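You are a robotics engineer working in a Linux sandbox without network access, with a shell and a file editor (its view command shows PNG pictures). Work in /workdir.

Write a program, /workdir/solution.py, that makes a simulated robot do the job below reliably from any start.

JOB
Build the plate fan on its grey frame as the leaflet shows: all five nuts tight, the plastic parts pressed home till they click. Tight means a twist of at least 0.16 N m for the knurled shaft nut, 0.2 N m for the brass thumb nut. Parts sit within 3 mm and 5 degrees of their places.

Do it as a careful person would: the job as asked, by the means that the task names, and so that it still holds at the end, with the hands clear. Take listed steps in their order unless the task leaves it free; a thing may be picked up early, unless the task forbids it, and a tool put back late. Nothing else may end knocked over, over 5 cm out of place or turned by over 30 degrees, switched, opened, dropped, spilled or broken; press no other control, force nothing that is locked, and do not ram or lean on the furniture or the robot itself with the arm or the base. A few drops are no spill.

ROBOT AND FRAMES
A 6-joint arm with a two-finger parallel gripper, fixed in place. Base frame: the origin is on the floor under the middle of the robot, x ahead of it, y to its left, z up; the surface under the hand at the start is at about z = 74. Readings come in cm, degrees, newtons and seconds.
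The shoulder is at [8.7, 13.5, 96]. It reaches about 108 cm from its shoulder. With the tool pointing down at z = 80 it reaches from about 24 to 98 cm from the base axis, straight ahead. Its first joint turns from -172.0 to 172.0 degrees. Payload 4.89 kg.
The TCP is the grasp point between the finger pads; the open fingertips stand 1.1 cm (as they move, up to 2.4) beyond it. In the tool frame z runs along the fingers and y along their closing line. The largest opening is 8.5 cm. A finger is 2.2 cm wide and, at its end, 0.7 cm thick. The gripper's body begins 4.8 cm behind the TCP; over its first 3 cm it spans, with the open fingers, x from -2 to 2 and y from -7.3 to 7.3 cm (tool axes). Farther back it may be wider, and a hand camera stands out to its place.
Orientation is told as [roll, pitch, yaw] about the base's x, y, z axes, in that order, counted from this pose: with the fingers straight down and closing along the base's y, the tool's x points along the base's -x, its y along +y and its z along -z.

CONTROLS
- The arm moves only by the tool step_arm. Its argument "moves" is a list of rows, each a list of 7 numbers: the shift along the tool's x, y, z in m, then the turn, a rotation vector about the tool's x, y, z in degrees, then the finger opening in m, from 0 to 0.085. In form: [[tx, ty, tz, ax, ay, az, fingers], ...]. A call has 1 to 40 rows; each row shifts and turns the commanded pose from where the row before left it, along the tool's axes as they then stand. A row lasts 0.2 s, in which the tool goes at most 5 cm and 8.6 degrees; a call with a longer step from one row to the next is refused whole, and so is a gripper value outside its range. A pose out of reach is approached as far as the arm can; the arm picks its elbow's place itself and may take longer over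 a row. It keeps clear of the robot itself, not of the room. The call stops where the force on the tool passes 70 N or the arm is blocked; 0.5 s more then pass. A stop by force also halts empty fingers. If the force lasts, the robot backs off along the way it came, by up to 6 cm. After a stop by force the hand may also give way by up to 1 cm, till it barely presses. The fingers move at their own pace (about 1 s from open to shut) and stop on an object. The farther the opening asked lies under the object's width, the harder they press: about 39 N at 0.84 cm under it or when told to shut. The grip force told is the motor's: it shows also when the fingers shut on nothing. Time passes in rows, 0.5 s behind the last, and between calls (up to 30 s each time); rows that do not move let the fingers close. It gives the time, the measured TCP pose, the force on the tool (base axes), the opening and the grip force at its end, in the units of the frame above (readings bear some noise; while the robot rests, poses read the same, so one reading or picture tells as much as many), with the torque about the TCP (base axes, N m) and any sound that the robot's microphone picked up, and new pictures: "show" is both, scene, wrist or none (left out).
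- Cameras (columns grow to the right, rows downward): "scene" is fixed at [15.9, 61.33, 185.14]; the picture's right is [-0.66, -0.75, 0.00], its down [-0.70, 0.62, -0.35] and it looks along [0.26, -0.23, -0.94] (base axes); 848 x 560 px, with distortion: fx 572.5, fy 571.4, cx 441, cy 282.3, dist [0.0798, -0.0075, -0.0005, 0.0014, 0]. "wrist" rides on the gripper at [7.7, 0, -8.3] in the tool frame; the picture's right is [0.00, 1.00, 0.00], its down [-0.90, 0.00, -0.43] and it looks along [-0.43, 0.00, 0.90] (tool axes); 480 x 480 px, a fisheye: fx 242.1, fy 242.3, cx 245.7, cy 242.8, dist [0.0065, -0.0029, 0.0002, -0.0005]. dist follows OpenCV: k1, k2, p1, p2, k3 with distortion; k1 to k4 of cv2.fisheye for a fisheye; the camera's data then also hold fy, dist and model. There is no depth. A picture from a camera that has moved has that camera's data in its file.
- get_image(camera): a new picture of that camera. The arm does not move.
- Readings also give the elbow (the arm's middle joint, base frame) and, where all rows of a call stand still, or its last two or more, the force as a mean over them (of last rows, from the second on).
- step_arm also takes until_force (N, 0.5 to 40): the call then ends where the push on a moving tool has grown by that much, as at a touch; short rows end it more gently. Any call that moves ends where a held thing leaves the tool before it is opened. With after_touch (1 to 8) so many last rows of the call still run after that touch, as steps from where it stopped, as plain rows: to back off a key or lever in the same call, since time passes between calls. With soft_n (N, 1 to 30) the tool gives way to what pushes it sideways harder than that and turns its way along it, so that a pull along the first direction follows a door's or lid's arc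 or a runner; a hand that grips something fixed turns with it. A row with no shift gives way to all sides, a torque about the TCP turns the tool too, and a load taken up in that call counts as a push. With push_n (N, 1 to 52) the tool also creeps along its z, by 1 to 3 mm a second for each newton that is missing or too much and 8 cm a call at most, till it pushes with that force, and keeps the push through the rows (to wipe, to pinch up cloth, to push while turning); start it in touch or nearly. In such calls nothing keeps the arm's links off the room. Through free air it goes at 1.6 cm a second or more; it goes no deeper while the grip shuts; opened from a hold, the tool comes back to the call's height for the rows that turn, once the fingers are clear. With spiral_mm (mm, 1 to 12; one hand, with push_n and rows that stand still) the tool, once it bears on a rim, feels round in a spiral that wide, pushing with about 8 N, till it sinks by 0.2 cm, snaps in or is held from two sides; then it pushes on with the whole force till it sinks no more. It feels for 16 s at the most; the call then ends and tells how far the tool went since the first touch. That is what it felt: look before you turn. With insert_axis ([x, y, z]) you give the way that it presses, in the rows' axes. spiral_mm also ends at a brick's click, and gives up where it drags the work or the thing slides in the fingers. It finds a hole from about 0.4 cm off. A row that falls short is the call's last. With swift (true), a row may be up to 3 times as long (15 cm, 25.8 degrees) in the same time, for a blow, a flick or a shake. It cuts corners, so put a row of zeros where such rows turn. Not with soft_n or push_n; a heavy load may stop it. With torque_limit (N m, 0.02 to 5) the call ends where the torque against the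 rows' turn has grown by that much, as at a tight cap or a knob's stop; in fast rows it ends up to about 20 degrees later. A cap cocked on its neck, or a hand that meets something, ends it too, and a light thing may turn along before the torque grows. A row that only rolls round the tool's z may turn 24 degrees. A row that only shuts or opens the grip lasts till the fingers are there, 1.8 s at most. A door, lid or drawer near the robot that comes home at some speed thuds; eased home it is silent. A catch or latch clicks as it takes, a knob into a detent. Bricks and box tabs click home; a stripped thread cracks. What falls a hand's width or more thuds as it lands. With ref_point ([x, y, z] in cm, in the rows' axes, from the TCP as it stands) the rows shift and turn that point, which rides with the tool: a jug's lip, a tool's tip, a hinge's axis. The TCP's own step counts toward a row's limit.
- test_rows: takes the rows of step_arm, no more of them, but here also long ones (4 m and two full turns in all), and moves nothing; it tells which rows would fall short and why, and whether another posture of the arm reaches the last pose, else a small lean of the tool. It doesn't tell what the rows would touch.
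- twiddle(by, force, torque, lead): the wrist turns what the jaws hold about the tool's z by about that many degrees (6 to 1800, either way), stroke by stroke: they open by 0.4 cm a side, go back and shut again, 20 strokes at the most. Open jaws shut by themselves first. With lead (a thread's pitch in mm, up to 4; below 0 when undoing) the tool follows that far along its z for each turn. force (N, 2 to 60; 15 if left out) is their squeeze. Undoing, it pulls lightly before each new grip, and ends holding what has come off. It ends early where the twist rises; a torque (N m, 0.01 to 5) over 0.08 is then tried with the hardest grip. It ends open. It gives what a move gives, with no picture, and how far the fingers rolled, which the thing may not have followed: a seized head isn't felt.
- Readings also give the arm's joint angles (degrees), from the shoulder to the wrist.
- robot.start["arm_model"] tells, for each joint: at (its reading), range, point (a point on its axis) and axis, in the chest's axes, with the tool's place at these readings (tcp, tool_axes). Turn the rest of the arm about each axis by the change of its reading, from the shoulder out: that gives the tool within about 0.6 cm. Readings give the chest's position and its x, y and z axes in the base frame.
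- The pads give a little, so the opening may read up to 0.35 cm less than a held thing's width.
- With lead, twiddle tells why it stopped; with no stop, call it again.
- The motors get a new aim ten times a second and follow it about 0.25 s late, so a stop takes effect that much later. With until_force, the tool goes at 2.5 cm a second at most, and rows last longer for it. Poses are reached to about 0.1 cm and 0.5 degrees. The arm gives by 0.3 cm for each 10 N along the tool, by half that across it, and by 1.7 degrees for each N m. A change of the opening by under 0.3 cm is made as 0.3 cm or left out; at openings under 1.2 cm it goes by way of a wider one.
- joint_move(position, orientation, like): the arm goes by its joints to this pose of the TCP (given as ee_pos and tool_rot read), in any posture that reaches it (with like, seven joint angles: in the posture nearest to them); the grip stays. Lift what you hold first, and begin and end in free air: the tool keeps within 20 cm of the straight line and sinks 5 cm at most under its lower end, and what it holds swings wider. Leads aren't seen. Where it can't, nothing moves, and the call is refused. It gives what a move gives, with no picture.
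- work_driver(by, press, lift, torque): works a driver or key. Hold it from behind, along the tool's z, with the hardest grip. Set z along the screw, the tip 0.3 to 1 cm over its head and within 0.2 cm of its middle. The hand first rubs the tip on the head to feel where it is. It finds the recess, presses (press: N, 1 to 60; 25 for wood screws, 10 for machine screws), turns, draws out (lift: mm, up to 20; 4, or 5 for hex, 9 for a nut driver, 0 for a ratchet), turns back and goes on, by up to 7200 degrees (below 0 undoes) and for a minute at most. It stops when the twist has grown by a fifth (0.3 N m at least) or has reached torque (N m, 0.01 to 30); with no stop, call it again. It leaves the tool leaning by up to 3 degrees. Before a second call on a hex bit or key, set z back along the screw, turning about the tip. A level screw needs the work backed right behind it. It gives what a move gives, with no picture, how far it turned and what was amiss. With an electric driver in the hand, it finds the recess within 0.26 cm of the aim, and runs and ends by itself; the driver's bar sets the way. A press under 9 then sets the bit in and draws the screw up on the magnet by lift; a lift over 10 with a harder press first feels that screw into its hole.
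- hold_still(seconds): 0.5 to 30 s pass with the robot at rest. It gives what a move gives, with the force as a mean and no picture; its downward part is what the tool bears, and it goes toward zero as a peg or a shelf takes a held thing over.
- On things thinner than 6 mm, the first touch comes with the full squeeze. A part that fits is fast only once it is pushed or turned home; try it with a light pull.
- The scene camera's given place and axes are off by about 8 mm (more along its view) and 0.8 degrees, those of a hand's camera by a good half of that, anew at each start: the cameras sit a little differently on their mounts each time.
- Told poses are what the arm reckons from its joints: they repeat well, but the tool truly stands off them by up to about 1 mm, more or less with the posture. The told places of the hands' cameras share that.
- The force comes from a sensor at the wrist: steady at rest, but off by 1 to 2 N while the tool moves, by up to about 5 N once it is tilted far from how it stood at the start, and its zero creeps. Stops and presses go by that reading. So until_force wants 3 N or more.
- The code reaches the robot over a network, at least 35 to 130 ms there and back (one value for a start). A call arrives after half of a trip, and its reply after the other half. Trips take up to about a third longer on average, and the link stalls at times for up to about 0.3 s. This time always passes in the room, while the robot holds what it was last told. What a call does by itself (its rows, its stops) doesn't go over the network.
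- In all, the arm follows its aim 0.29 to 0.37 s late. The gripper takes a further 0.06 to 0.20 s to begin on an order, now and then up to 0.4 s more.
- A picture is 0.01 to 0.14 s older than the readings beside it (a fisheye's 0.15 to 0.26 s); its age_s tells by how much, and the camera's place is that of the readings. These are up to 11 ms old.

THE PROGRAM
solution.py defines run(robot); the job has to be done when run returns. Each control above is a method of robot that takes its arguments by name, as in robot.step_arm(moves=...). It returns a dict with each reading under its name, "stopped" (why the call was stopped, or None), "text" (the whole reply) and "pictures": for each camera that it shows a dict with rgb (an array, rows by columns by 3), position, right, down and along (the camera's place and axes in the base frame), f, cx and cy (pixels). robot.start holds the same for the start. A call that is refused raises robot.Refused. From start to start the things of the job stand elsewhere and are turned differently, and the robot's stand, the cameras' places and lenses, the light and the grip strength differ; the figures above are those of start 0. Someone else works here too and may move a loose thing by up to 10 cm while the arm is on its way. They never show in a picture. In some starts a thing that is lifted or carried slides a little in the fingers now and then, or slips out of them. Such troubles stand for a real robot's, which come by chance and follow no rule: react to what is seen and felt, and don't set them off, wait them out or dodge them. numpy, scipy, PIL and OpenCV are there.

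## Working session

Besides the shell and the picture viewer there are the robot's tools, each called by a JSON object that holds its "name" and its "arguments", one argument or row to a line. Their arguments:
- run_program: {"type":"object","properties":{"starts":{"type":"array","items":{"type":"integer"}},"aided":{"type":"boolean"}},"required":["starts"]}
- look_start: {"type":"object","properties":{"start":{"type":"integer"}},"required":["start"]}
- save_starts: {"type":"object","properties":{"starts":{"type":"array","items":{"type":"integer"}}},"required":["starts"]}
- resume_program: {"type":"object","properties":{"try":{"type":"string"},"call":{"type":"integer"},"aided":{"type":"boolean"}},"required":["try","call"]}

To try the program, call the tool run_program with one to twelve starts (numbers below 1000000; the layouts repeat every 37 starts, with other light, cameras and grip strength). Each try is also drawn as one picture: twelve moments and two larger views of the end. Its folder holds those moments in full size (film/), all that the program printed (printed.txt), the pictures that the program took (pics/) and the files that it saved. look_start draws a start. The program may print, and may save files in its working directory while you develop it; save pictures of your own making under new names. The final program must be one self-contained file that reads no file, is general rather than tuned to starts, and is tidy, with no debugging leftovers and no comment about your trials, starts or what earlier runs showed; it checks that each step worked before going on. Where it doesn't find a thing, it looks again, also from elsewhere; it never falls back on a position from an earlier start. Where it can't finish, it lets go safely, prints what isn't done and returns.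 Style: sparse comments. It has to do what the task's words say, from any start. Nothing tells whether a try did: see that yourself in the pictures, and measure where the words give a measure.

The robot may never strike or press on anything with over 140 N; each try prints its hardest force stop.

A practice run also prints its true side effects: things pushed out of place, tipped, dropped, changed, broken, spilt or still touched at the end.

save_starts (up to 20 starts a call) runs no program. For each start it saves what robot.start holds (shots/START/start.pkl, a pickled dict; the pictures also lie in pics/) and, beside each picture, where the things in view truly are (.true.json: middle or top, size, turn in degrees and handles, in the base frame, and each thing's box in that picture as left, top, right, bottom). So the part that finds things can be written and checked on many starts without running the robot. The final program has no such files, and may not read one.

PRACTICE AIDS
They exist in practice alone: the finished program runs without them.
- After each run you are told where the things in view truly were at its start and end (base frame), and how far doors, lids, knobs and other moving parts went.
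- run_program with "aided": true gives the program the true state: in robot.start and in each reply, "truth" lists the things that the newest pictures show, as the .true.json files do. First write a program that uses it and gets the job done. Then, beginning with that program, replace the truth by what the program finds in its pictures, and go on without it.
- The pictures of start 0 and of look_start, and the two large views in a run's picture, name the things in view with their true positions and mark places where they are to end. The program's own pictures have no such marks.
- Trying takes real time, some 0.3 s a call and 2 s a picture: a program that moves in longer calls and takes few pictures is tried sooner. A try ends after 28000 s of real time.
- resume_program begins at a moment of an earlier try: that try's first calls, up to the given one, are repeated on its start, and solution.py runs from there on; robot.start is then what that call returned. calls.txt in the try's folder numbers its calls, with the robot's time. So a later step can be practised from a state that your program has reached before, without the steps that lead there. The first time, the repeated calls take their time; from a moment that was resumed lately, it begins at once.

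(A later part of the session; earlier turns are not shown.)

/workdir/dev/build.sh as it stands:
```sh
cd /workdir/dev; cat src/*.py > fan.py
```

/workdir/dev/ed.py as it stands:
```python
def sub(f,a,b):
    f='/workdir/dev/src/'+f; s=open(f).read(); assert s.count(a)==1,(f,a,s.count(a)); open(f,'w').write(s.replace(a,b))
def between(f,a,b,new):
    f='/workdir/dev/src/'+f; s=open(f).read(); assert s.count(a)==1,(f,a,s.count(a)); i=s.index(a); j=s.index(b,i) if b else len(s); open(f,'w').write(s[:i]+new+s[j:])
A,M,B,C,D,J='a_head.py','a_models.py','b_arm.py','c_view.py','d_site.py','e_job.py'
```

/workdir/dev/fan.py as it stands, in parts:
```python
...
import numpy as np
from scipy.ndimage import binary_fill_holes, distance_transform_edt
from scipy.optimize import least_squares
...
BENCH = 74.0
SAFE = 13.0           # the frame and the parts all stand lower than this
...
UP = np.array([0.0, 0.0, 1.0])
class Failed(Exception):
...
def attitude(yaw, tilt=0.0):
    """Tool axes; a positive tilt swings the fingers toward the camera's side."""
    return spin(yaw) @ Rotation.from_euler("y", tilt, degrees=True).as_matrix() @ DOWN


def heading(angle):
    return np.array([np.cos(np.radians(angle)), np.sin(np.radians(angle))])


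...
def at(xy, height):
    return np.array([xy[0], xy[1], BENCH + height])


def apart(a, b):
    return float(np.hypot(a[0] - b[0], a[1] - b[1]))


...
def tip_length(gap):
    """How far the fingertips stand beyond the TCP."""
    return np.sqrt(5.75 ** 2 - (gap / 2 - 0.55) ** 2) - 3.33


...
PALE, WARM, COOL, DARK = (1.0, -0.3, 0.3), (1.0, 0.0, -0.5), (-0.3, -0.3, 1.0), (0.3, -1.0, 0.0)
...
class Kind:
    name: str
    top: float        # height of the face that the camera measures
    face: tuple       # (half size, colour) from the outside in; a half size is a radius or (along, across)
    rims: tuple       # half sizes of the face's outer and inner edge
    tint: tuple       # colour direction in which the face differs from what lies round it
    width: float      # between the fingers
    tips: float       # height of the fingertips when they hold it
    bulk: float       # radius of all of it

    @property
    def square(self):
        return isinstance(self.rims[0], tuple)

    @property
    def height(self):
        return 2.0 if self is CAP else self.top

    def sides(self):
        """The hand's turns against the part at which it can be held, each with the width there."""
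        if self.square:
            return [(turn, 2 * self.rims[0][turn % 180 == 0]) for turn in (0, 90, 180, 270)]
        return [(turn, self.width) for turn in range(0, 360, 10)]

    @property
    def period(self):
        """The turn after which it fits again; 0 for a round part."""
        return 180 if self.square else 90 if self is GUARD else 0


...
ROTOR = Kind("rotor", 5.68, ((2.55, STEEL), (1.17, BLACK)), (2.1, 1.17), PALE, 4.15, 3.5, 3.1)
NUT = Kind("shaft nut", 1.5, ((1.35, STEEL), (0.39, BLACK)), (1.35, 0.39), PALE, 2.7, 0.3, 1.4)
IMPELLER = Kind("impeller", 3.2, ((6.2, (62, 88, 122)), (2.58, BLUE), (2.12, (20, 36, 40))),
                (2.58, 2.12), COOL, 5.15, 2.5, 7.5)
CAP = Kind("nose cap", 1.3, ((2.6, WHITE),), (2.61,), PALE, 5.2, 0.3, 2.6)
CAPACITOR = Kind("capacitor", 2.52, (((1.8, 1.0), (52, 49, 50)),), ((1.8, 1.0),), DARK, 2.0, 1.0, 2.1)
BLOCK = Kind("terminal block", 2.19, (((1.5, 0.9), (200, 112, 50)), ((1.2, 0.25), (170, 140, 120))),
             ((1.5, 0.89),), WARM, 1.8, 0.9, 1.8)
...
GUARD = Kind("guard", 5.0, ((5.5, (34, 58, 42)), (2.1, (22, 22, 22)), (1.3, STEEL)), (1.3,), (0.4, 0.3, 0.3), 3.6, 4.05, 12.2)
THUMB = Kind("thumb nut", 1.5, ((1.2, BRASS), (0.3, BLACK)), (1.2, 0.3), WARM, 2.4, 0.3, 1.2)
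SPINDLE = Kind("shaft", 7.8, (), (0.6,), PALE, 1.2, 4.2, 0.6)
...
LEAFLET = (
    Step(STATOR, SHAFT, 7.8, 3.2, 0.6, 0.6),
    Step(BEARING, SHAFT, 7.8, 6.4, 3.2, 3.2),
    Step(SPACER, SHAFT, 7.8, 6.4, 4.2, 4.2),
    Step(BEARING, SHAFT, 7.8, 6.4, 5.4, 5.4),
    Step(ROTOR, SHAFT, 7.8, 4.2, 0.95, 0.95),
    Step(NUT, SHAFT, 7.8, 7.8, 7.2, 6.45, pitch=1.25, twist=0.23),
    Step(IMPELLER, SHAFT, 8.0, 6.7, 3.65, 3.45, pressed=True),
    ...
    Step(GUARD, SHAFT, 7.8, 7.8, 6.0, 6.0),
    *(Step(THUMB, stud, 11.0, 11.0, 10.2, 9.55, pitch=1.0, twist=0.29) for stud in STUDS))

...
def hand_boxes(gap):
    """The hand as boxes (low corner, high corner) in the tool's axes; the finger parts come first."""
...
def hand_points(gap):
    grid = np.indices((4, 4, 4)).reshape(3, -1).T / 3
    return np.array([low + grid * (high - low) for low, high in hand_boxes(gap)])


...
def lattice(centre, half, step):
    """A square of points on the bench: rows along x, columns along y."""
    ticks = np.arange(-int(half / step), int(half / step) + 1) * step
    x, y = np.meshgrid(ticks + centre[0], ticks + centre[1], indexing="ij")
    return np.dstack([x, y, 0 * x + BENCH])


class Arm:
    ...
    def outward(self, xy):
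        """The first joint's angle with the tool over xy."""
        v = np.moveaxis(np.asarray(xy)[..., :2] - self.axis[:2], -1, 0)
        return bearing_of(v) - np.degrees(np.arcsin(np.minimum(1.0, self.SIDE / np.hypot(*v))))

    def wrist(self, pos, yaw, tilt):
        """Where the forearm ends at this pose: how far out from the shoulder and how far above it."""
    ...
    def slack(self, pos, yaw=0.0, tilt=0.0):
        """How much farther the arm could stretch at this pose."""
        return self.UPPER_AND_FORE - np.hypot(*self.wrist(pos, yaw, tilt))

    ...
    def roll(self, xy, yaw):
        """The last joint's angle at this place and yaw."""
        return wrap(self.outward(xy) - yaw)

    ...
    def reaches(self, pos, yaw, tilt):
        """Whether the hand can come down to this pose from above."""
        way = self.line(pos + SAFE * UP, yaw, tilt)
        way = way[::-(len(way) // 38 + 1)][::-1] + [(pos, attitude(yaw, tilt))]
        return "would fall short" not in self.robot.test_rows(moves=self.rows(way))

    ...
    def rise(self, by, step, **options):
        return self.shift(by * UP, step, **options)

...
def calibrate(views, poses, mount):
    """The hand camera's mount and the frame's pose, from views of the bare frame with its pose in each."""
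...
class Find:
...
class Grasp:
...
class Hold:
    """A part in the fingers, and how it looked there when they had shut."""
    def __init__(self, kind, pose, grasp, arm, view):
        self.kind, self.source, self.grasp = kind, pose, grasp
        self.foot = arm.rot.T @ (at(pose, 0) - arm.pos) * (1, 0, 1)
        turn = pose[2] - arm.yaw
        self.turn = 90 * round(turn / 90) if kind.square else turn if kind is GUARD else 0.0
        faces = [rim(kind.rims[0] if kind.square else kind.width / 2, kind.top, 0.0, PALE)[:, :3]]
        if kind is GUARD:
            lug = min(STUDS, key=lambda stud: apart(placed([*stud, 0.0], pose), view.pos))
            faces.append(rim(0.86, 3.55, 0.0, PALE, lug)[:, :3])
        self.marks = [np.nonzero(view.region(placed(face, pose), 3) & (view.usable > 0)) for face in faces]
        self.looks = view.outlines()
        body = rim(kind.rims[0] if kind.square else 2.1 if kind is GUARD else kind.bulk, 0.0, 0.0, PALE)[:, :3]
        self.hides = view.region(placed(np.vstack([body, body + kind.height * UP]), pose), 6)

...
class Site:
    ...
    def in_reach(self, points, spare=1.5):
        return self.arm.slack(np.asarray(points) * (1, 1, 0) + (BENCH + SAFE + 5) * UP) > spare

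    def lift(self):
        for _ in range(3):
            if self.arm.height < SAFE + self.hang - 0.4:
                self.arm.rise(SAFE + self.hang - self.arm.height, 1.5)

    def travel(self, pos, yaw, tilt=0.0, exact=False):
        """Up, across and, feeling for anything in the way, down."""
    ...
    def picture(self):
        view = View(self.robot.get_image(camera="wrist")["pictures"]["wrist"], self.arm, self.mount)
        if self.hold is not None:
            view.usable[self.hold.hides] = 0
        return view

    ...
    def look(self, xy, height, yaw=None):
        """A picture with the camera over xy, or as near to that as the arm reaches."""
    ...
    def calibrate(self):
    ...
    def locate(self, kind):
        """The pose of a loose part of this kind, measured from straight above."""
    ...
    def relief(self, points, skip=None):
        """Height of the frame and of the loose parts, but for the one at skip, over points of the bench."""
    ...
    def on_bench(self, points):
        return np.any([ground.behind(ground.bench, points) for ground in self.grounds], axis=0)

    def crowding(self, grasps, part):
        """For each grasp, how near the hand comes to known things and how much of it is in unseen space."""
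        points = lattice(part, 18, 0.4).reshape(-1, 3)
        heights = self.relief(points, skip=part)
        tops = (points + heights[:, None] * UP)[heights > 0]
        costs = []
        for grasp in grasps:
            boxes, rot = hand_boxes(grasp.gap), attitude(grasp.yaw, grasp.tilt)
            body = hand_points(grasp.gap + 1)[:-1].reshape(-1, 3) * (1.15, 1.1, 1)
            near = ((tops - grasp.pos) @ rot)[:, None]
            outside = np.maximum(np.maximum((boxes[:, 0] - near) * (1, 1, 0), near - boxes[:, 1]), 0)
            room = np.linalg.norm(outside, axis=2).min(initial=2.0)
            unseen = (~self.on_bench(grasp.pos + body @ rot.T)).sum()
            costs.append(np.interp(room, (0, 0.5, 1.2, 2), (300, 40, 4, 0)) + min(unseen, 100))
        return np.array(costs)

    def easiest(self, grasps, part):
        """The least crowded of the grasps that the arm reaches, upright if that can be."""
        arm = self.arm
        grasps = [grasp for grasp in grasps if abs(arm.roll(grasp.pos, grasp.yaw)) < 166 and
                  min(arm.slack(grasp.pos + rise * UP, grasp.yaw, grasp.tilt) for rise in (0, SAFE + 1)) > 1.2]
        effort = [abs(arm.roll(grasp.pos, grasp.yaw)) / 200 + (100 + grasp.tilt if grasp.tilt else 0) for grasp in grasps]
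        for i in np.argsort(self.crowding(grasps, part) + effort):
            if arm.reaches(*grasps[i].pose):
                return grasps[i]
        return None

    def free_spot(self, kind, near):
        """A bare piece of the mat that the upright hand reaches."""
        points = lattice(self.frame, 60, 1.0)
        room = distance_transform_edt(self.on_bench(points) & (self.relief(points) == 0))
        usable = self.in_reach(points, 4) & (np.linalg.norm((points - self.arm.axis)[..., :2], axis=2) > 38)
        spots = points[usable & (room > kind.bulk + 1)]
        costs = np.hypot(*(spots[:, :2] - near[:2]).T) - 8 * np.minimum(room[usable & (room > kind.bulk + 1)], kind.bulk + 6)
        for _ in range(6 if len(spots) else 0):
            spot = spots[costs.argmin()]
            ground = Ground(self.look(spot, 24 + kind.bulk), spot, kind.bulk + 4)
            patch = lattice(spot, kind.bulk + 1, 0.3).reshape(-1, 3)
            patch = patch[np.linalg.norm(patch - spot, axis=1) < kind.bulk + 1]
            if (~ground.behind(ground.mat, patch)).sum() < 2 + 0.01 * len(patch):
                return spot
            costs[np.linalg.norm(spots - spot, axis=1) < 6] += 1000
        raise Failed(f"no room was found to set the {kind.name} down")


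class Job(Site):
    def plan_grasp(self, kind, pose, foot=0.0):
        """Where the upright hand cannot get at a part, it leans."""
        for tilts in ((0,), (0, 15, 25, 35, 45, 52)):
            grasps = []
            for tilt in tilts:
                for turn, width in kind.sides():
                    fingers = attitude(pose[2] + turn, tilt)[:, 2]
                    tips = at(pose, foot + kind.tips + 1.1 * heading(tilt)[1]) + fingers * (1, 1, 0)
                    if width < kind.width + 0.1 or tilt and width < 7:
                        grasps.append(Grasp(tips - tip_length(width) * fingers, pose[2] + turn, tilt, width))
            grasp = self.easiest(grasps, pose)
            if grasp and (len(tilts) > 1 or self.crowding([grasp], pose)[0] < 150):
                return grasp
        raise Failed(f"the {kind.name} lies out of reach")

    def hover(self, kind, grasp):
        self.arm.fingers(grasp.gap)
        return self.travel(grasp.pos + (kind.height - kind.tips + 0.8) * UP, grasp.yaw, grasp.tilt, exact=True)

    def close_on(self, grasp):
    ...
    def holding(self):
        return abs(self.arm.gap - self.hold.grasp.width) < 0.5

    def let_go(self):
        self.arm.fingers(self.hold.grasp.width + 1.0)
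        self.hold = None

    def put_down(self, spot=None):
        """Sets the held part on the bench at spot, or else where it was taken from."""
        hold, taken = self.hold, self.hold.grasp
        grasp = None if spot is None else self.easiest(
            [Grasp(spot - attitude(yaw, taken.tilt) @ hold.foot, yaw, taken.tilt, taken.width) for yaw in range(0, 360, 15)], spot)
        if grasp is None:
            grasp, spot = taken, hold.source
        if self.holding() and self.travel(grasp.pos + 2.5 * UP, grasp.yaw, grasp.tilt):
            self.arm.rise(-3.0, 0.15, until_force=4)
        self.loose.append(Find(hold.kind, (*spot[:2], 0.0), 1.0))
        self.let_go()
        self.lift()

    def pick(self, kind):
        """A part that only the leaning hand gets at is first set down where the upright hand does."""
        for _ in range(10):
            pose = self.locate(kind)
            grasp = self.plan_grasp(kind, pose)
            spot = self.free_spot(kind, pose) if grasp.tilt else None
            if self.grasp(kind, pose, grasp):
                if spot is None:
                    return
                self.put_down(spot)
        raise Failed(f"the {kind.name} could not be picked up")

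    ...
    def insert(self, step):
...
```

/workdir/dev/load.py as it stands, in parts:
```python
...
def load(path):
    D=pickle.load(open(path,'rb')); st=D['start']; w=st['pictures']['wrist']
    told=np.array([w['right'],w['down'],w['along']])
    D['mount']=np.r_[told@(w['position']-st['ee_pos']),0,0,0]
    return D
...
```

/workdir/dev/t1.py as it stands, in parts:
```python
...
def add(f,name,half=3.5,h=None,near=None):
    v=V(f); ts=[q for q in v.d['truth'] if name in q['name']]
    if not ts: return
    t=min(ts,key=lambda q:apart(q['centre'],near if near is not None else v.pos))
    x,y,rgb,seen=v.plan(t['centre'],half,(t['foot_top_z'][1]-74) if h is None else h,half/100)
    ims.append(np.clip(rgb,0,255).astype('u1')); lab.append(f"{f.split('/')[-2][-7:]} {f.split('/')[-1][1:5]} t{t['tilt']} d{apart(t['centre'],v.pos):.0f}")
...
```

```bash
cd /workdir/dev; python3 - <<'E'
from ed import *
sub(M,"twist=0.23","twist=0.21"); sub(M,"twist=0.29","twist=0.26")
sub(A,"from scipy.ndimage import binary_fill_holes, distance_transform_edt","from scipy.ndimage import binary_fill_holes, distance_transform_edt, map_coordinates")
sub(M,'''    bulk: float       # radius of all of it
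''','''    bulk: float       # radius of all of it
    dome: float = 0.0     # how far it rises over that face
    upright: object = None    # for a part that has tumbled, its kind when it stands
''')
sub(M,"return 2.0 if self is CAP else self.top","return self.top + self.dome")
sub(M,"(2.61,), PALE, 5.2, 0.3, 2.6)","(2.61,), PALE, 5.2, 0.3, 2.6, dome=0.7)")
between(D,'    def crowding(','    def easiest(','''    def crowding(self, grasps, part):
        """For each grasp, how near the hand comes to known things and how much of it is in unseen space."""
        points = lattice(part, 32 if any(grasp.tilt for grasp in grasps) else 16, 0.4).reshape(-1, 3)
        heights = self.relief(points, skip=part)
        tops = (points + heights[:, None] * UP)[heights > 0]
        costs = []
        for grasp in grasps:
            boxes, rot = hand_boxes(grasp.gap), attitude(grasp.yaw, grasp.tilt)
            near = ((tops - grasp.pos) @ rot)[:, None]
            outside = np.maximum(np.maximum((boxes[:, 0] - near) * (1, 1, 0), near - boxes[:, 1]), 0)
            room = np.linalg.norm(outside, axis=2).min(initial=2.0)
            body = grasp.pos + hand_points(grasp.gap + 1).reshape(-1, 3) * (1.15, 1.1, 1) @ rot.T
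            unseen = (~self.on_bench(body[body[:, 2] < BENCH + 17])).sum()
            costs.append(np.interp(room, (0, 0.5, 1.2, 2), (300, 40, 4, 0)) + min(unseen, 100))
        return np.array(costs)

''')
between(D,'    def easiest(','        for _ in range(6 if len(spots)','''    def easiest(self, grasps, part, limit=np.inf):
        """The least crowded of the grasps that the arm reaches, upright if that can be."""
        arm = self.arm
        grasps = [grasp for grasp in grasps if abs(arm.roll(grasp.pos, grasp.yaw)) < 166 and
                  arm.axis[2] + arm.wrist(*grasp.pose)[1] > BENCH + 12 and
                  min(arm.slack(grasp.pos + rise * UP, grasp.yaw, grasp.tilt) for rise in (0, SAFE + 1)) > 1.2]
        effort = [abs(arm.roll(grasp.pos, grasp.yaw)) / 200 + (100 + abs(grasp.tilt) if grasp.tilt else 0) for grasp in grasps]
        crowding = self.crowding(grasps, part)
        for i in np.argsort(crowding + effort):
            if crowding[i] < limit and arm.reaches(*grasps[i].pose):
                return grasps[i]
        return None

    def free_spot(self, kind, near, behind=0):
        """A bare piece of the mat that the upright hand reaches, with so much free length behind it."""
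        points = lattice(self.frame, 70, 1.0)
        away = np.moveaxis(points[..., :2] - self.arm.axis[:2], -1, 0)
        free = distance_transform_edt(self.on_bench(points) & (self.relief(points) == 0))
        room = np.min([map_coordinates(free, np.indices(free.shape) + length * away / np.hypot(*away), order=0)
                       for length in range(0, behind + 1, 5)], axis=0)
        usable = self.in_reach(points, 4 + behind / 2) & (np.hypot(*away) > 38) & (room > kind.bulk + 1)
        spots = points[usable]
        costs = np.hypot(*(spots[:, :2] - near[:2]).T) - 8 * np.minimum(room[usable], kind.bulk + 6)
''')
between(J,'        for tilts in ((0,)','    def hover(','''        for tilts, limit in (((0,), 150), ((0, 15, 25, 35, 45), np.inf)):
            grasps = []
            for tilt in tilts:
                for turn, width in kind.sides():
                    fingers = attitude(pose[2] + turn, tilt)[:, 2]
                    tips = at(pose, foot + kind.tips + 1.1 * heading(tilt)[1]) + fingers * (1, 1, 0)
                    if width < kind.width + 0.1 or tilt and width < 7:
                        grasps.append(Grasp(tips - tip_length(width) * fingers, pose[2] + turn, tilt, width))
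            grasp = self.easiest(grasps, pose, limit)
            if grasp:
                return grasp
        raise Failed(f"the {kind.name} lies out of reach")

    def plan_roll(self, kind, pose):
        """A grasp that leans toward the camera, with the fingertips clear of the side that is to go down."""
        half = kind.rims[0][0] if kind.square else kind.width / 2
        grasps = []
        for yaw in pose[2] + np.arange(0, 360, 180 if kind.square else 15):
            tips = at(pose[:2] + min(half - 1.1, 0.55) * heading(yaw), max(0.7, kind.height / 2 - 0.9))
            if abs(self.arm.roll(tips, yaw)) < 100:
                grasps.append(Grasp(tips - tip_length(kind.width) * attitude(yaw, -30)[:, 2], yaw, -30, kind.width))
        return self.easiest(grasps, pose, 150)

''')
between(J,'    def put_down(','    def pick(','''    def put_down(self, spot=None, roll=False):
        """Sets the held part on the bench at spot, rolled a quarter turn if asked, or else back where it was."""
        hold, taken, grasp = self.hold, self.hold.grasp, None
        if spot is not None:
            tilt, foot, span = (taken.tilt + 90, hold.end, 60) if roll else (taken.tilt, hold.foot, 165)
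            yaws = self.arm.outward(spot) + np.arange(-span, span + 1, 15)
            grasp = self.easiest([Grasp(spot - attitude(yaw, tilt) @ foot, yaw, tilt, taken.width) for yaw in yaws], spot, 300)
        if grasp is None:
            grasp, spot = taken, hold.source
        if self.holding() and self.travel(grasp.pos + 2.5 * UP, grasp.yaw, grasp.tilt):
            self.arm.rise(-3.0, 0.15, until_force=4)
        self.loose.append(Find(hold.kind, (*spot[:2], 0.0), 1.0))
        self.let_go()
        self.lift()

''')
sub(C,'''        turn = pose[2] - arm.yaw
''','''        half = kind.rims[0][0] if kind.square else kind.width / 2
        self.end = self.foot + arm.rot.T @ np.r_[half * heading(arm.yaw), kind.height / 2]
        turn = pose[2] - arm.yaw
''')
E
sh build.sh; cat > x_flip.py <<'E'
from fan import *
import pickle
PLAN={37:['sleeve','thumb nut','spacer'],38:['terminal block'],39:['capacitor'],40:['nose cap'],42:['cover'],47:['rotor','stator'],48:['shaft nut','bearing']}
KEY={'nose cap':'nose cap','thumb nut':'thumb','cover':'cover'}
def body(job,say,names):
    job.calibrate(); K={s.kind.name:s.kind for s in LEAFLET}
    for name in names:
        kind=K[name]; pose=job.locate(kind); k=kind
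        for n in range(4 if kind.square or name in('nose cap','rotor') else 2):
            g=job.plan_roll(k,pose)
            if g is None:
                g=job.plan_grasp(k,pose); spot=job.free_spot(k,pose)
                if job.hover(k,g) and job.close_on(g):
                    job.hold=Hold(k,pose,g,job.arm,job.picture()); job.put_down(spot)
            else:
                spot=job.free_spot(k,pose,30)
                ok=job.hover(k,g) and job.close_on(g); print(name,n,'grip',ok,job.arm.gap)
                if not ok: break
                job.hold=Hold(k,pose,g,job.arm,job.picture()); job.loose=[f for f in job.loose if apart(f.pose,pose)>2]; job.put_down(spot,True); job.loose.pop()
            Y=job.arm.yaw
            v=job.look(spot,24); t=min([q for q in job.robot.last['truth'] if KEY.get(name,name) in q['name']],key=lambda q:apart(q['centre'],spot))
            print(name,n,'spot',spot.round(1),'yaw',round(Y),t)
            h=t['foot_top_z'][1]-74; a=k.rims[0][0] if k.square else k.width/2
            if g.tilt==-30:
                stand=t['tilt']<20 or t['tilt']>160
                k=Kind(name,h,(),((k.height/2,k.width/2),),PALE,k.width,0.3,kind.bulk)
            pose=np.array([*t['centre'][:2],Y])
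E
cat > /workdir/solution.py <<'E'
import sys,os
sys.path.insert(0,'/workdir/dev')
def run(robot):
    import tracer,x_flip,pickle,numpy as np
    fr=[q for q in robot.start['truth'] if 'frame' in q['name']][0]['centre']
    REF={37:(52.4,38.9),38:(59.8,32.8),39:(55.2,31.4),40:(55.9,37.2),42:(51.8,38.7),47:(51.4,37.4),48:(51.0,48.9)}
    n=min(REF,key=lambda k:np.hypot(REF[k][0]-fr[0],REF[k][1]-fr[1]))
    tracer.run(robot,body=lambda job,say:x_flip.body(job,say,x_flip.PLAN[n]))
E
python3 - <<'E'
import pickle,glob
for n in (37,38,39,40,42,47,48):
    f=sorted(glob.glob(f'/workdir/runs/018_start{n}/p0*.pkl'))[0]
    print(n,[q['centre'] for q in pickle.load(open(f,'rb'))['truth'] if 'frame' in q['name']])
E
```

```text
37 [[52.4, 38.9, 79.5]]
38 [[59.8, 32.8, 79.5]]
39 [[55.3, 31.4, 79.5]]
40 [[55.9, 37.2, 79.5]]
42 [[51.8, 38.6, 79.5]]
47 [[51.5, 37.4, 79.5]]
48 [[51.0, 48.9, 79.5]]
```

{"name": "run_program", "arguments": {
  "starts": [37,38,39,40,42,47,48],
  "aided": true
}}

```text
start 37: the program crashed; ended at 292 s after 112 calls; force stops 0; side effects: none; picture: runs/020_start37/film.png
truly, at the start (base frame, cm): plate fan frame middle [52.4, 38.9, 79.5], turned -90.0 degrees; small stator middle [67.8, 27.6, 75.2], turned 156.0 degrees; sealed bearing middle [32.4, 67.3, 74.5], turned 96.0 degrees; sealed bearing middle [35.0, 18.6, 74.5], turned -179.0 degrees; brass spacer middle [41.5, 57.7, 74.6], turned 90.0 degrees; small rotor middle [40.8, 3.7, 76.9], turned -118.0 degrees; guard sleeve middle [35.6, 57.8, 75.8], turned 22.0 degrees; guard sleeve middle [34.1, 44.0, 75.8], turned 156.0 degrees; guard sleeve middle [31.2, 48.3, 75.8], turned 102.0 degrees; guard sleeve middle [39.3, 64.8, 75.8], turned 145.0 degrees;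 small wire guard middle [59.5, 66.3, 76.5], turned -1.0 degrees; knurled shaft nut middle [35.9, 23.8, 74.8], turned 87.0 degrees; blue impeller middle [57.3, 14.1, 75.6], turned -88.0 degrees; white nose cap middle [65.0, -6.7, 75.0], turned 142.0 degrees; terminal block middle [38.1, 10.9, 75.1], turned -179.0 degrees; small capacitor middle [34.3, 30.1, 75.3], turned 166.0 degrees
truly, at the end (base frame, cm): plate fan frame middle [52.4, 38.9, 79.5], turned -90.0 degrees; small stator middle [67.8, 27.6, 75.2], turned 156.0 degrees; sealed bearing middle [32.4, 67.3, 74.5], turned 96.0 degrees; sealed bearing middle [35.0, 18.6, 74.5], turned -179.0 degrees; brass spacer middle [41.5, 57.7, 74.6], turned 90.0 degrees; small rotor middle [40.8, 3.7, 76.9], turned -118.0 degrees; guard sleeve middle [35.6, 57.8, 75.8], turned 22.0 degrees; guard sleeve middle [34.1, 44.0, 75.8], turned 156.0 degrees; guard sleeve middle [30.4, 53.8, 75.8], turned -77.0 degrees; guard sleeve middle [39.3, 64.8, 75.8], turned 145.0 degrees; small wire guard middle [59.5, 66.3, 76.5], turned -1.0 degrees; knurled shaft nut middle [35.9, 23.8, 74.8], turned 87.0 degrees; blue impeller middle [57.3, 14.1, 75.6], turned -88.0 degrees; white nose cap middle [65.0, -6.7, 75.0], turned 142.0 degrees; small capacitor middle [34.3, 30.1, 75.3], turned 166.0 degrees; terminal cover middle [51.3, -5.2, 75.9], turned -134.0 degrees
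sleeve 0 grip True 1.61
sleeve 0 spot [28.4 48.  74. ] yaw 80 {'name': 'guard sleeve', 'centre': [28.7, 48.1, 74.8], 'size': [1.6, 1.6, 3.6], 'yaw': -10.0, 'tilt': 90, 'foot_top_z': [73.9, 75.7]}
sleeve 1 grip True 1.61
sleeve 1 spot [30.4 54.  74. ] yaw 97 {'name': 'guard sleeve', 'centre': [30.4, 53.8, 75.8], 'size': [1.6, 1.6, 3.6], 'yaw': -77.0, 'tilt': 180, 'foot_top_z': [74.0, 77.6]}
thumb nut 0 grip True 2.4
Traceback (most recent call last):
  File "solution.py", line 8, in run
    tracer.run(robot,body=lambda job,say:x_flip.body(job,say,x_flip.PLAN[n]))
    ~~~~~~~~~~^^^^^^^^^^^^^^^^^^^^^^^^^^^^^^^^^^^^^^^^^^^^^^^^^^^^^^^^^^^^^^^
  File "/workdir/dev/tracer.py", line 64, in run
    if body: body(J(spy),say)
             ~~~~^^^^^^^^^^^^
  File "solution.py", line 8, in <lambda>
    tracer.run(robot,body=lambda job,say:x_flip.body(job,say,x_flip.PLAN[n]))
                                         ~~~~~~~~~~~^^^^^^^^^^^^^^^^^^^^^^^^
  File "/workdir/dev/x_flip.py", line 21, in body
    v=job.look(spot,24); t=min([q for q in job.robot.last['truth'] if KEY.get(name,name) in q['name']],key=lambda q:apart(q['centre'],spot))
                           ~~~^^^^^^^^^^^^^^^^^^^^^^^^^^^^^^^^^^^^^^^^^^^^^^^^^^^^^^^^^^^^^^^^^^^^^^^^^^^^^^^^^^^^^^^^^^^^^^^^^^^^^^^^^^^^^^
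ValueError: min() iterable argument is empty

start 38: the program crashed; ended at 285 s after 114 calls; force stops 0; side effects: none; picture: runs/020_start38/film.png
truly, at the start (base frame, cm): plate fan frame middle [59.8, 32.8, 79.5], turned -86.0 degrees; small stator middle [42.5, 0.9, 75.2], turned 82.0 degrees; sealed bearing middle [66.8, 51.8, 74.5], turned -115.0 degrees; sealed bearing middle [53.3, 52.8, 74.5], turned -11.0 degrees; brass spacer middle [43.3, 41.0, 74.6], turned -36.0 degrees; small rotor middle [46.2, 9.3, 76.9], turned -102.0 degrees; guard sleeve middle [51.4, 85.7, 75.8], turned -142.0 degrees; guard sleeve middle [40.7, 27.3, 75.8], turned 30.0 degrees; guard sleeve middle [38.1, 52.1, 75.8], turned -90.0 degrees; guard sleeve middle [57.8, 79.1, 75.8], turned -20.0 degrees; small wire guard middle [75.0, 68.4, 76.5], turned 117.0 degrees; knurled shaft nut middle [43.3, 34.5, 74.8], turned -121.0 degrees; blue impeller middle [62.0, 8.4, 75.6], turned -74.0 degrees; white nose cap middle [72.9, -14.2, 75.0], turned 121.0 degrees; terminal block middle [43.3, 17.5, 75.1], turned -131.0 degrees; small capacitor middle [43.3, 52.6, 75.3], turned 151.0 degrees
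truly, at the end (base frame, cm): 
terminal block 0 spot [52.6 -1.1 74. ] yaw -18 {'name': 'terminal block', 'centre': [52.8, -1.1, 75.1], 'size': [3.0, 1.8, 2.2], 'yaw': -18.0, 'tilt': 0, 'foot_top_z': [74.0, 76.2]}
terminal block 1 grip True 1.78
terminal block 1 spot [ 44.6 -20.1  74. ] yaw -30 {'name': 'terminal block', 'centre': [44.6, -20.2, 75.5], 'size': [3.0, 1.8, 2.2], 'yaw': -144.0, 'tilt': 90, 'foot_top_z': [74.0, 77.0]}
terminal block 2 grip True 1.78
Traceback (most recent call last):
  File "solution.py", line 8, in run
    tracer.run(robot,body=lambda job,say:x_flip.body(job,say,x_flip.PLAN[n]))
    ~~~~~~~~~~^^^^^^^^^^^^^^^^^^^^^^^^^^^^^^^^^^^^^^^^^^^^^^^^^^^^^^^^^^^^^^^
  File "/workdir/dev/tracer.py", line 64, in run
    if body: body(J(spy),say)
             ~~~~^^^^^^^^^^^^
  File "solution.py", line 8, in <lambda>
    tracer.run(robot,body=lambda job,say:x_flip.body(job,say,x_flip.PLAN[n]))
                                         ~~~~~~~~~~~^^^^^^^^^^^^^^^^^^^^^^^^
  File "/workdir/dev/x_flip.py", line 21, in body
    v=job.look(spot,24); t=min([q for q in job.robot.last['truth'] if KEY.get(name,name) in q['name']],key=lambda q:apart(q['centre'],spot))
                           ~~~^^^^^^^^^^^^^^^^^^^^^^^^^^^^^^^^^^^^^^^^^^^^^^^^^^^^^^^^^^^^^^^^^^^^^^^^^^^^^^^^^^^^^^^^^^^^^^^^^^^^^^^^^^^^^^
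ValueError: min() iterable argument is empty

start 39: the program ran to its end; ended at 179 s after 55 calls; force stops 0; side effects: none; picture: runs/020_start39/film.png
truly, at the start (base frame, cm): plate fan frame middle [55.3, 31.4, 79.5], turned -89.0 degrees; small stator middle [40.9, 5.6, 75.2], turned 173.0 degrees; sealed bearing middle [30.1, 58.4, 74.5], turned -120.0 degrees; sealed bearing middle [37.8, 47.4, 74.5], turned -75.0 degrees; brass spacer middle [28.9, 13.5, 74.6], turned -32.0 degrees; small rotor middle [59.6, -9.6, 76.9], turned -43.0 degrees; guard sleeve middle [35.2, 34.5, 75.8], turned 177.0 degrees; guard sleeve middle [37.2, 62.0, 75.8], turned 51.0 degrees; guard sleeve middle [31.1, 35.1, 75.8], turned 31.0 degrees; guard sleeve middle [36.4, 56.5, 75.8], turned -168.0 degrees; small wire guard middle [59.9, 58.3, 76.5], turned 68.0 degrees; knurled shaft nut middle [36.9, 15.4, 74.8], turned -28.0 degrees; blue impeller middle [57.1, 7.1, 75.6], turned -92.0 degrees; white nose cap middle [48.5, -8.1, 75.0], turned 151.0 degrees; terminal block middle [37.8, 24.9, 75.1], turned 105.0 degrees; small capacitor middle [30.4, 51.2, 75.3], turned -105.0 degrees
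truly, at the end (base frame, cm): plate fan frame middle [55.3, 31.4, 79.5], turned -89.0 degrees; small stator middle [40.9, 5.6, 75.2], turned 173.0 degrees; sealed bearing middle [30.1, 58.4, 74.5], turned -120.0 degrees; sealed bearing middle [37.8, 47.4, 74.5], turned -75.0 degrees; small rotor middle [59.6, -9.6, 76.9], turned -43.0 degrees; guard sleeve middle [35.2, 34.5, 75.8], turned 177.0 degrees; guard sleeve middle [37.2, 62.0, 75.8], turned 51.0 degrees; guard sleeve middle [31.1, 35.1, 75.8], turned 31.0 degrees; guard sleeve middle [36.4, 56.5, 75.8], turned -168.0 degrees; small wire guard middle [59.9, 58.3, 76.5], turned 68.0 degrees; knurled shaft nut middle [36.9, 15.4, 74.8], turned -28.0 degrees; blue impeller middle [57.1, 7.1, 75.6], turned -92.0 degrees; white nose cap middle [48.5, -8.1, 75.0], turned 151.0 degrees; terminal block middle [37.8, 24.9, 75.1], turned 105.0 degrees; small capacitor middle [29.3, 45.9, 75.3], turned -106.0 degrees; terminal cover middle [32.4, -5.4, 75.9], turned -59.0 degrees
capacitor 0 grip False 3.56
real 237s

start 40: the program crashed; ended at 238 s after 87 calls; force stops 0; side effects: none; picture: runs/020_start40/film.png
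truly, at the start (base frame, cm): plate fan frame middle [55.9, 37.2, 79.5], turned -96.0 degrees; small stator middle [38.9, 3.0, 75.2], turned 79.0 degrees; sealed bearing middle [34.0, 66.1, 74.5], turned 139.0 degrees; sealed bearing middle [75.4, 49.4, 74.5], turned 102.0 degrees; brass spacer middle [44.2, 74.9, 74.6], turned -54.0 degrees; small rotor middle [39.8, 15.4, 76.9], turned -72.0 degrees; guard sleeve middle [33.8, 37.7, 75.8], turned 45.0 degrees; guard sleeve middle [50.2, 80.4, 75.8], turned 106.0 degrees; guard sleeve middle [48.3, 55.2, 75.8], turned 61.0 degrees; guard sleeve middle [46.5, 70.8, 75.8], turned -176.0 degrees; small wire guard middle [64.7, 68.1, 76.5], turned -76.0 degrees; knurled shaft nut middle [37.7, 31.7, 74.8], turned -53.0 degrees; blue impeller middle [60.5, 14.4, 75.6], turned -90.0 degrees; white nose cap middle [71.6, -6.9, 75.0], turned -169.0 degrees; terminal block middle [65.5, -0.2, 75.1], turned -120.0 degrees; small capacitor middle [40.7, 42.4, 75.3], turned 115.0 degrees
truly, at the end (base frame, cm): 
nose cap 0 grip True 5.21
nose cap 0 spot [ 51.2 -17.7  74. ] yaw 23 {'name': 'white nose cap', 'centre': [51.1, -17.8, 76.6], 'size': [5.2, 5.2, 2.0], 'yaw': -67.0, 'tilt': 90, 'foot_top_z': [73.1, 80.1]}
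nose cap 1 grip True 5.16
Traceback (most recent call last):
  File "solution.py", line 8, in run
    tracer.run(robot,body=lambda job,say:x_flip.body(job,say,x_flip.PLAN[n]))
    ~~~~~~~~~~^^^^^^^^^^^^^^^^^^^^^^^^^^^^^^^^^^^^^^^^^^^^^^^^^^^^^^^^^^^^^^^
  File "/workdir/dev/tracer.py", line 64, in run
    if body: body(J(spy),say)
             ~~~~^^^^^^^^^^^^
  File "solution.py", line 8, in <lambda>
    tracer.run(robot,body=lambda job,say:x_flip.body(job,say,x_flip.PLAN[n]))
                                         ~~~~~~~~~~~^^^^^^^^^^^^^^^^^^^^^^^^
  File "/workdir/dev/x_flip.py", line 21, in body
    v=job.look(spot,24); t=min([q for q in job.robot.last['truth'] if KEY.get(name,name) in q['name']],key=lambda q:apart(q['centre'],spot))
                           ~~~^^^^^^^^^^^^^^^^^^^^^^^^^^^^^^^^^^^^^^^^^^^^^^^^^^^^^^^^^^^^^^^^^^^^^^^^^^^^^^^^^^^^^^^^^^^^^^^^^^^^^^^^^^^^^^
ValueError: min() iterable argument is empty

start 42: the program ran to its end; ended at 155 s after 50 calls; force stops 0; side effects: pf cover is still touched; picture: runs/020_start42/film.png
truly, at the start (base frame, cm): plate fan frame middle [51.8, 38.6, 79.5], turned -91.0 degrees; small stator middle [52.4, 1.0, 75.2], turned -178.0 degrees; sealed bearing middle [46.1, 60.9, 74.5], turned -114.0 degrees; sealed bearing middle [36.0, 42.4, 74.5], turned -117.0 degrees; brass spacer middle [29.3, 31.0, 74.6], turned 140.0 degrees; small rotor middle [40.9, 11.4, 76.9], turned -45.0 degrees; guard sleeve middle [33.1, 37.5, 75.8], turned -142.0 degrees; guard sleeve middle [38.9, 50.7, 75.8], turned -39.0 degrees; guard sleeve middle [31.0, 72.8, 75.8], turned -86.0 degrees; guard sleeve middle [35.4, 72.3, 75.8], turned -52.0 degrees; small wire guard middle [56.5, 77.8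, 76.5], turned 79.0 degrees; knurled shaft nut middle [30.5, 24.8, 74.8], turned 16.0 degrees; blue impeller middle [54.3, 15.6, 75.6], turned -91.0 degrees; white nose cap middle [35.7, -2.1, 75.0], turned 62.0 degrees; terminal block middle [28.9, 43.1, 75.1], turned 72.0 degrees; small capacitor middle [53.8, 57.7, 75.3], turned -124.0 degrees
truly, at the end (base frame, cm): plate fan frame middle [51.8, 38.6, 79.5], turned -91.0 degrees; small stator middle [52.4, 1.0, 75.2], turned -178.0 degrees; sealed bearing middle [46.1, 60.9, 74.5], turned -114.0 degrees; sealed bearing middle [36.0, 42.4, 74.5], turned -117.0 degrees; brass spacer middle [29.3, 31.0, 74.6], turned 140.0 degrees; small rotor middle [40.9, 11.4, 76.9], turned -45.0 degrees; guard sleeve middle [33.1, 37.5, 75.8], turned -142.0 degrees; guard sleeve middle [38.9, 50.7, 75.8], turned -39.0 degrees; guard sleeve middle [31.0, 72.8, 75.8], turned -86.0 degrees; guard sleeve middle [35.4, 72.3, 75.8], turned -52.0 degrees; small wire guard middle [56.5, 77.8, 76.5], turned 79.0 degrees; knurled shaft nut middle [30.5, 24.8, 74.8], turned 16.0 degrees; blue impeller middle [54.3, 15.6, 75.6], turned -91.0 degrees; terminal block middle [28.9, 43.1, 75.1], turned 72.0 degrees; small capacitor middle [53.8, 57.7, 75.3], turned -124.0 degrees; terminal cover middle [64.1, -7.6, 76.0], turned -89.0 degrees
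cover 0 grip False 7.07
real 213s

start 47: the program ran to its end; ended at 294 s after 113 calls; force stops 0; side effects: none; picture: runs/020_start47/film.png
truly, at the start (base frame, cm): plate fan frame middle [51.5, 37.4, 79.5], turned 2.0 degrees; small stator middle [47.8, 17.2, 75.2], turned 174.0 degrees; sealed bearing middle [46.3, 55.3, 74.5], turned -134.0 degrees; sealed bearing middle [37.5, 60.8, 74.5], turned 69.0 degrees; brass spacer middle [37.7, 73.8, 74.6], turned 55.0 degrees; small rotor middle [39.0, -5.2, 76.9], turned -169.0 degrees; guard sleeve middle [45.9, 83.7, 75.8], turned -74.0 degrees; guard sleeve middle [51.4, 76.4, 75.8], turned -15.0 degrees; guard sleeve middle [44.6, 65.4, 75.8], turned 146.0 degrees; guard sleeve middle [34.5, 87.0, 75.8], turned 153.0 degrees; small wire guard middle [67.1, 66.1, 76.5], turned 32.0 degrees; knurled shaft nut middle [58.9, 19.8, 74.8], turned -11.0 degrees; blue impeller middle [60.5, 9.4, 75.6], turned -90.0 degrees; white nose cap middle [48.9, -9.2, 75.0], turned 69.0 degrees; terminal block middle [59.5, -8.0, 75.1], turned -89.0 degrees; small capacitor middle [51.1, 62.9, 75.3], turned -32.0 degrees
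truly, at the end (base frame, cm): plate fan frame middle [51.5, 37.4, 79.5], turned 2.0 degrees; small stator middle [46.9, -19.6, 75.2], turned -28.0 degrees; sealed bearing middle [46.3, 55.3, 74.5], turned -134.0 degrees; sealed bearing middle [37.5, 60.8, 74.5], turned 69.0 degrees; brass spacer middle [37.7, 73.8, 74.6], turned 55.0 degrees; small rotor middle [39.0, -5.2, 76.9], turned -169.0 degrees; guard sleeve middle [45.9, 83.7, 75.8], turned -74.0 degrees; guard sleeve middle [51.4, 76.4, 75.8], turned -15.0 degrees; guard sleeve middle [44.6, 65.4, 75.8], turned 146.0 degrees; guard sleeve middle [34.5, 87.0, 75.8], turned 153.0 degrees; small wire guard middle [67.1, 66.1, 76.5], turned 32.0 degrees; knurled shaft nut middle [58.9, 19.8, 74.8], turned -11.0 degrees; blue impeller middle [60.5, 9.4, 75.6], turned -90.0 degrees; white nose cap middle [48.9, -9.2, 75.0], turned 69.0 degrees; terminal block middle [59.5, -8.0, 75.1], turned -89.0 degrees; small capacitor middle [51.1, 62.9, 75.3], turned -32.0 degrees
rotor 0 grip False 5.71
stator 0 grip True 5.21
stator 0 spot [ 40.4 -17.7  74. ] yaw 13 {'name': 'small stator', 'centre': [40.6, -17.9, 76.6], 'size': [5.2, 5.2, 2.4], 'yaw': -77.0, 'tilt': 90, 'foot_top_z': [73.1, 80.1]}
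stator 1 grip True 5.17
stator 1 spot [ 47.4 -19.7  74. ] yaw 3 {'name': 'small stator', 'centre': [46.9, -19.6, 75.2], 'size': [5.2, 5.2, 2.4], 'yaw': -28.0, 'tilt': 180, 'foot_top_z': [74.0, 76.4]}
real 344s

start 48: the program ran to its end; ended at 334 s after 138 calls; force stops 0; side effects: none; picture: runs/020_start48/film.png
truly, at the start (base frame, cm): plate fan frame middle [51.0, 48.9, 79.5], turned -90.0 degrees; small stator middle [31.6, 48.6, 75.2], turned 158.0 degrees; sealed bearing middle [31.5, 59.8, 74.5], turned -162.0 degrees; sealed bearing middle [35.1, 12.5, 74.5], turned 105.0 degrees; brass spacer middle [64.6, 43.3, 74.6], turned 19.0 degrees; small rotor middle [43.0, 19.3, 76.9], turned -95.0 degrees; guard sleeve middle [41.5, 71.6, 75.8], turned -60.0 degrees; guard sleeve middle [33.8, 54.6, 75.8], turned 12.0 degrees; guard sleeve middle [29.6, 79.7, 75.8], turned -156.0 degrees; guard sleeve middle [41.0, 66.6, 75.8], turned -161.0 degrees; small wire guard middle [58.5, 75.3, 76.5], turned 84.0 degrees; knurled shaft nut middle [29.7, 67.9, 74.8], turned 0.0 degrees; blue impeller middle [62.7, 24.6, 75.6], turned -81.0 degrees; white nose cap middle [35.1, 20.7, 75.0], turned -90.0 degrees; terminal block middle [28.6, 20.0, 75.1], turned 105.0 degrees; small capacitor middle [35.7, 70.9, 75.3], turned 0.0 degrees
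truly, at the end (base frame, cm): plate fan frame middle [51.0, 48.9, 79.5], turned -90.0 degrees; small stator middle [31.6, 48.6, 75.2], turned 158.0 degrees; sealed bearing middle [31.5, 59.8, 74.5], turned -162.0 degrees; sealed bearing middle [50.1, -6.1, 75.6], turned 110.0 degrees; brass spacer middle [64.6, 43.3, 74.6], turned 19.0 degrees; small rotor middle [43.0, 19.3, 76.9], turned -95.0 degrees; guard sleeve middle [41.5, 71.6, 75.8], turned -60.0 degrees; guard sleeve middle [33.8, 54.6, 75.8], turned 12.0 degrees; guard sleeve middle [29.6, 79.7, 75.8], turned -156.0 degrees; guard sleeve middle [41.0, 66.6, 75.8], turned -161.0 degrees; small wire guard middle [58.5, 75.3, 76.5], turned 84.0 degrees; knurled shaft nut middle [44.0, -11.0, 75.3], turned -96.0 degrees; blue impeller middle [62.7, 24.6, 75.6], turned -81.0 degrees; white nose cap middle [35.1, 20.7, 75.0], turned -90.0 degrees; terminal block middle [28.6, 20.0, 75.1], turned 105.0 degrees; small capacitor middle [35.7, 70.9, 75.3], turned 0.0 degrees
shaft nut 0 grip True 2.72
shaft nut 0 spot [44. -5. 74.] yaw -13 {'name': 'knurled shaft nut', 'centre': [44.0, -5.2, 75.4], 'size': [2.7, 2.7, 1.5], 'yaw': -103.0, 'tilt': 90, 'foot_top_z': [73.5, 77.3]}
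shaft nut 1 spot [ 44. -11.  74.] yaw -96 {'name': 'knurled shaft nut', 'centre': [44.0, -11.0, 75.3], 'size': [2.7, 2.7, 1.5], 'yaw': -96.0, 'tilt': 90, 'foot_top_z': [73.4, 77.2]}
bearing 0 grip True 3.16
bearing 0 spot [44. -5. 74.] yaw -13 {'name': 'sealed bearing', 'centre': [44.0, -4.9, 75.6], 'size': [3.2, 3.2, 1.0], 'yaw': 78.0, 'tilt': 90, 'foot_top_z': [73.6, 77.6]}
bearing 1 spot [50. -6. 74.] yaw -70 {'name': 'sealed bearing', 'centre': [50.1, -6.1, 75.6], 'size': [3.2, 3.2, 1.0], 'yaw': 110.0, 'tilt': 90, 'foot_top_z': [73.6, 77.6]}
real 409s
```

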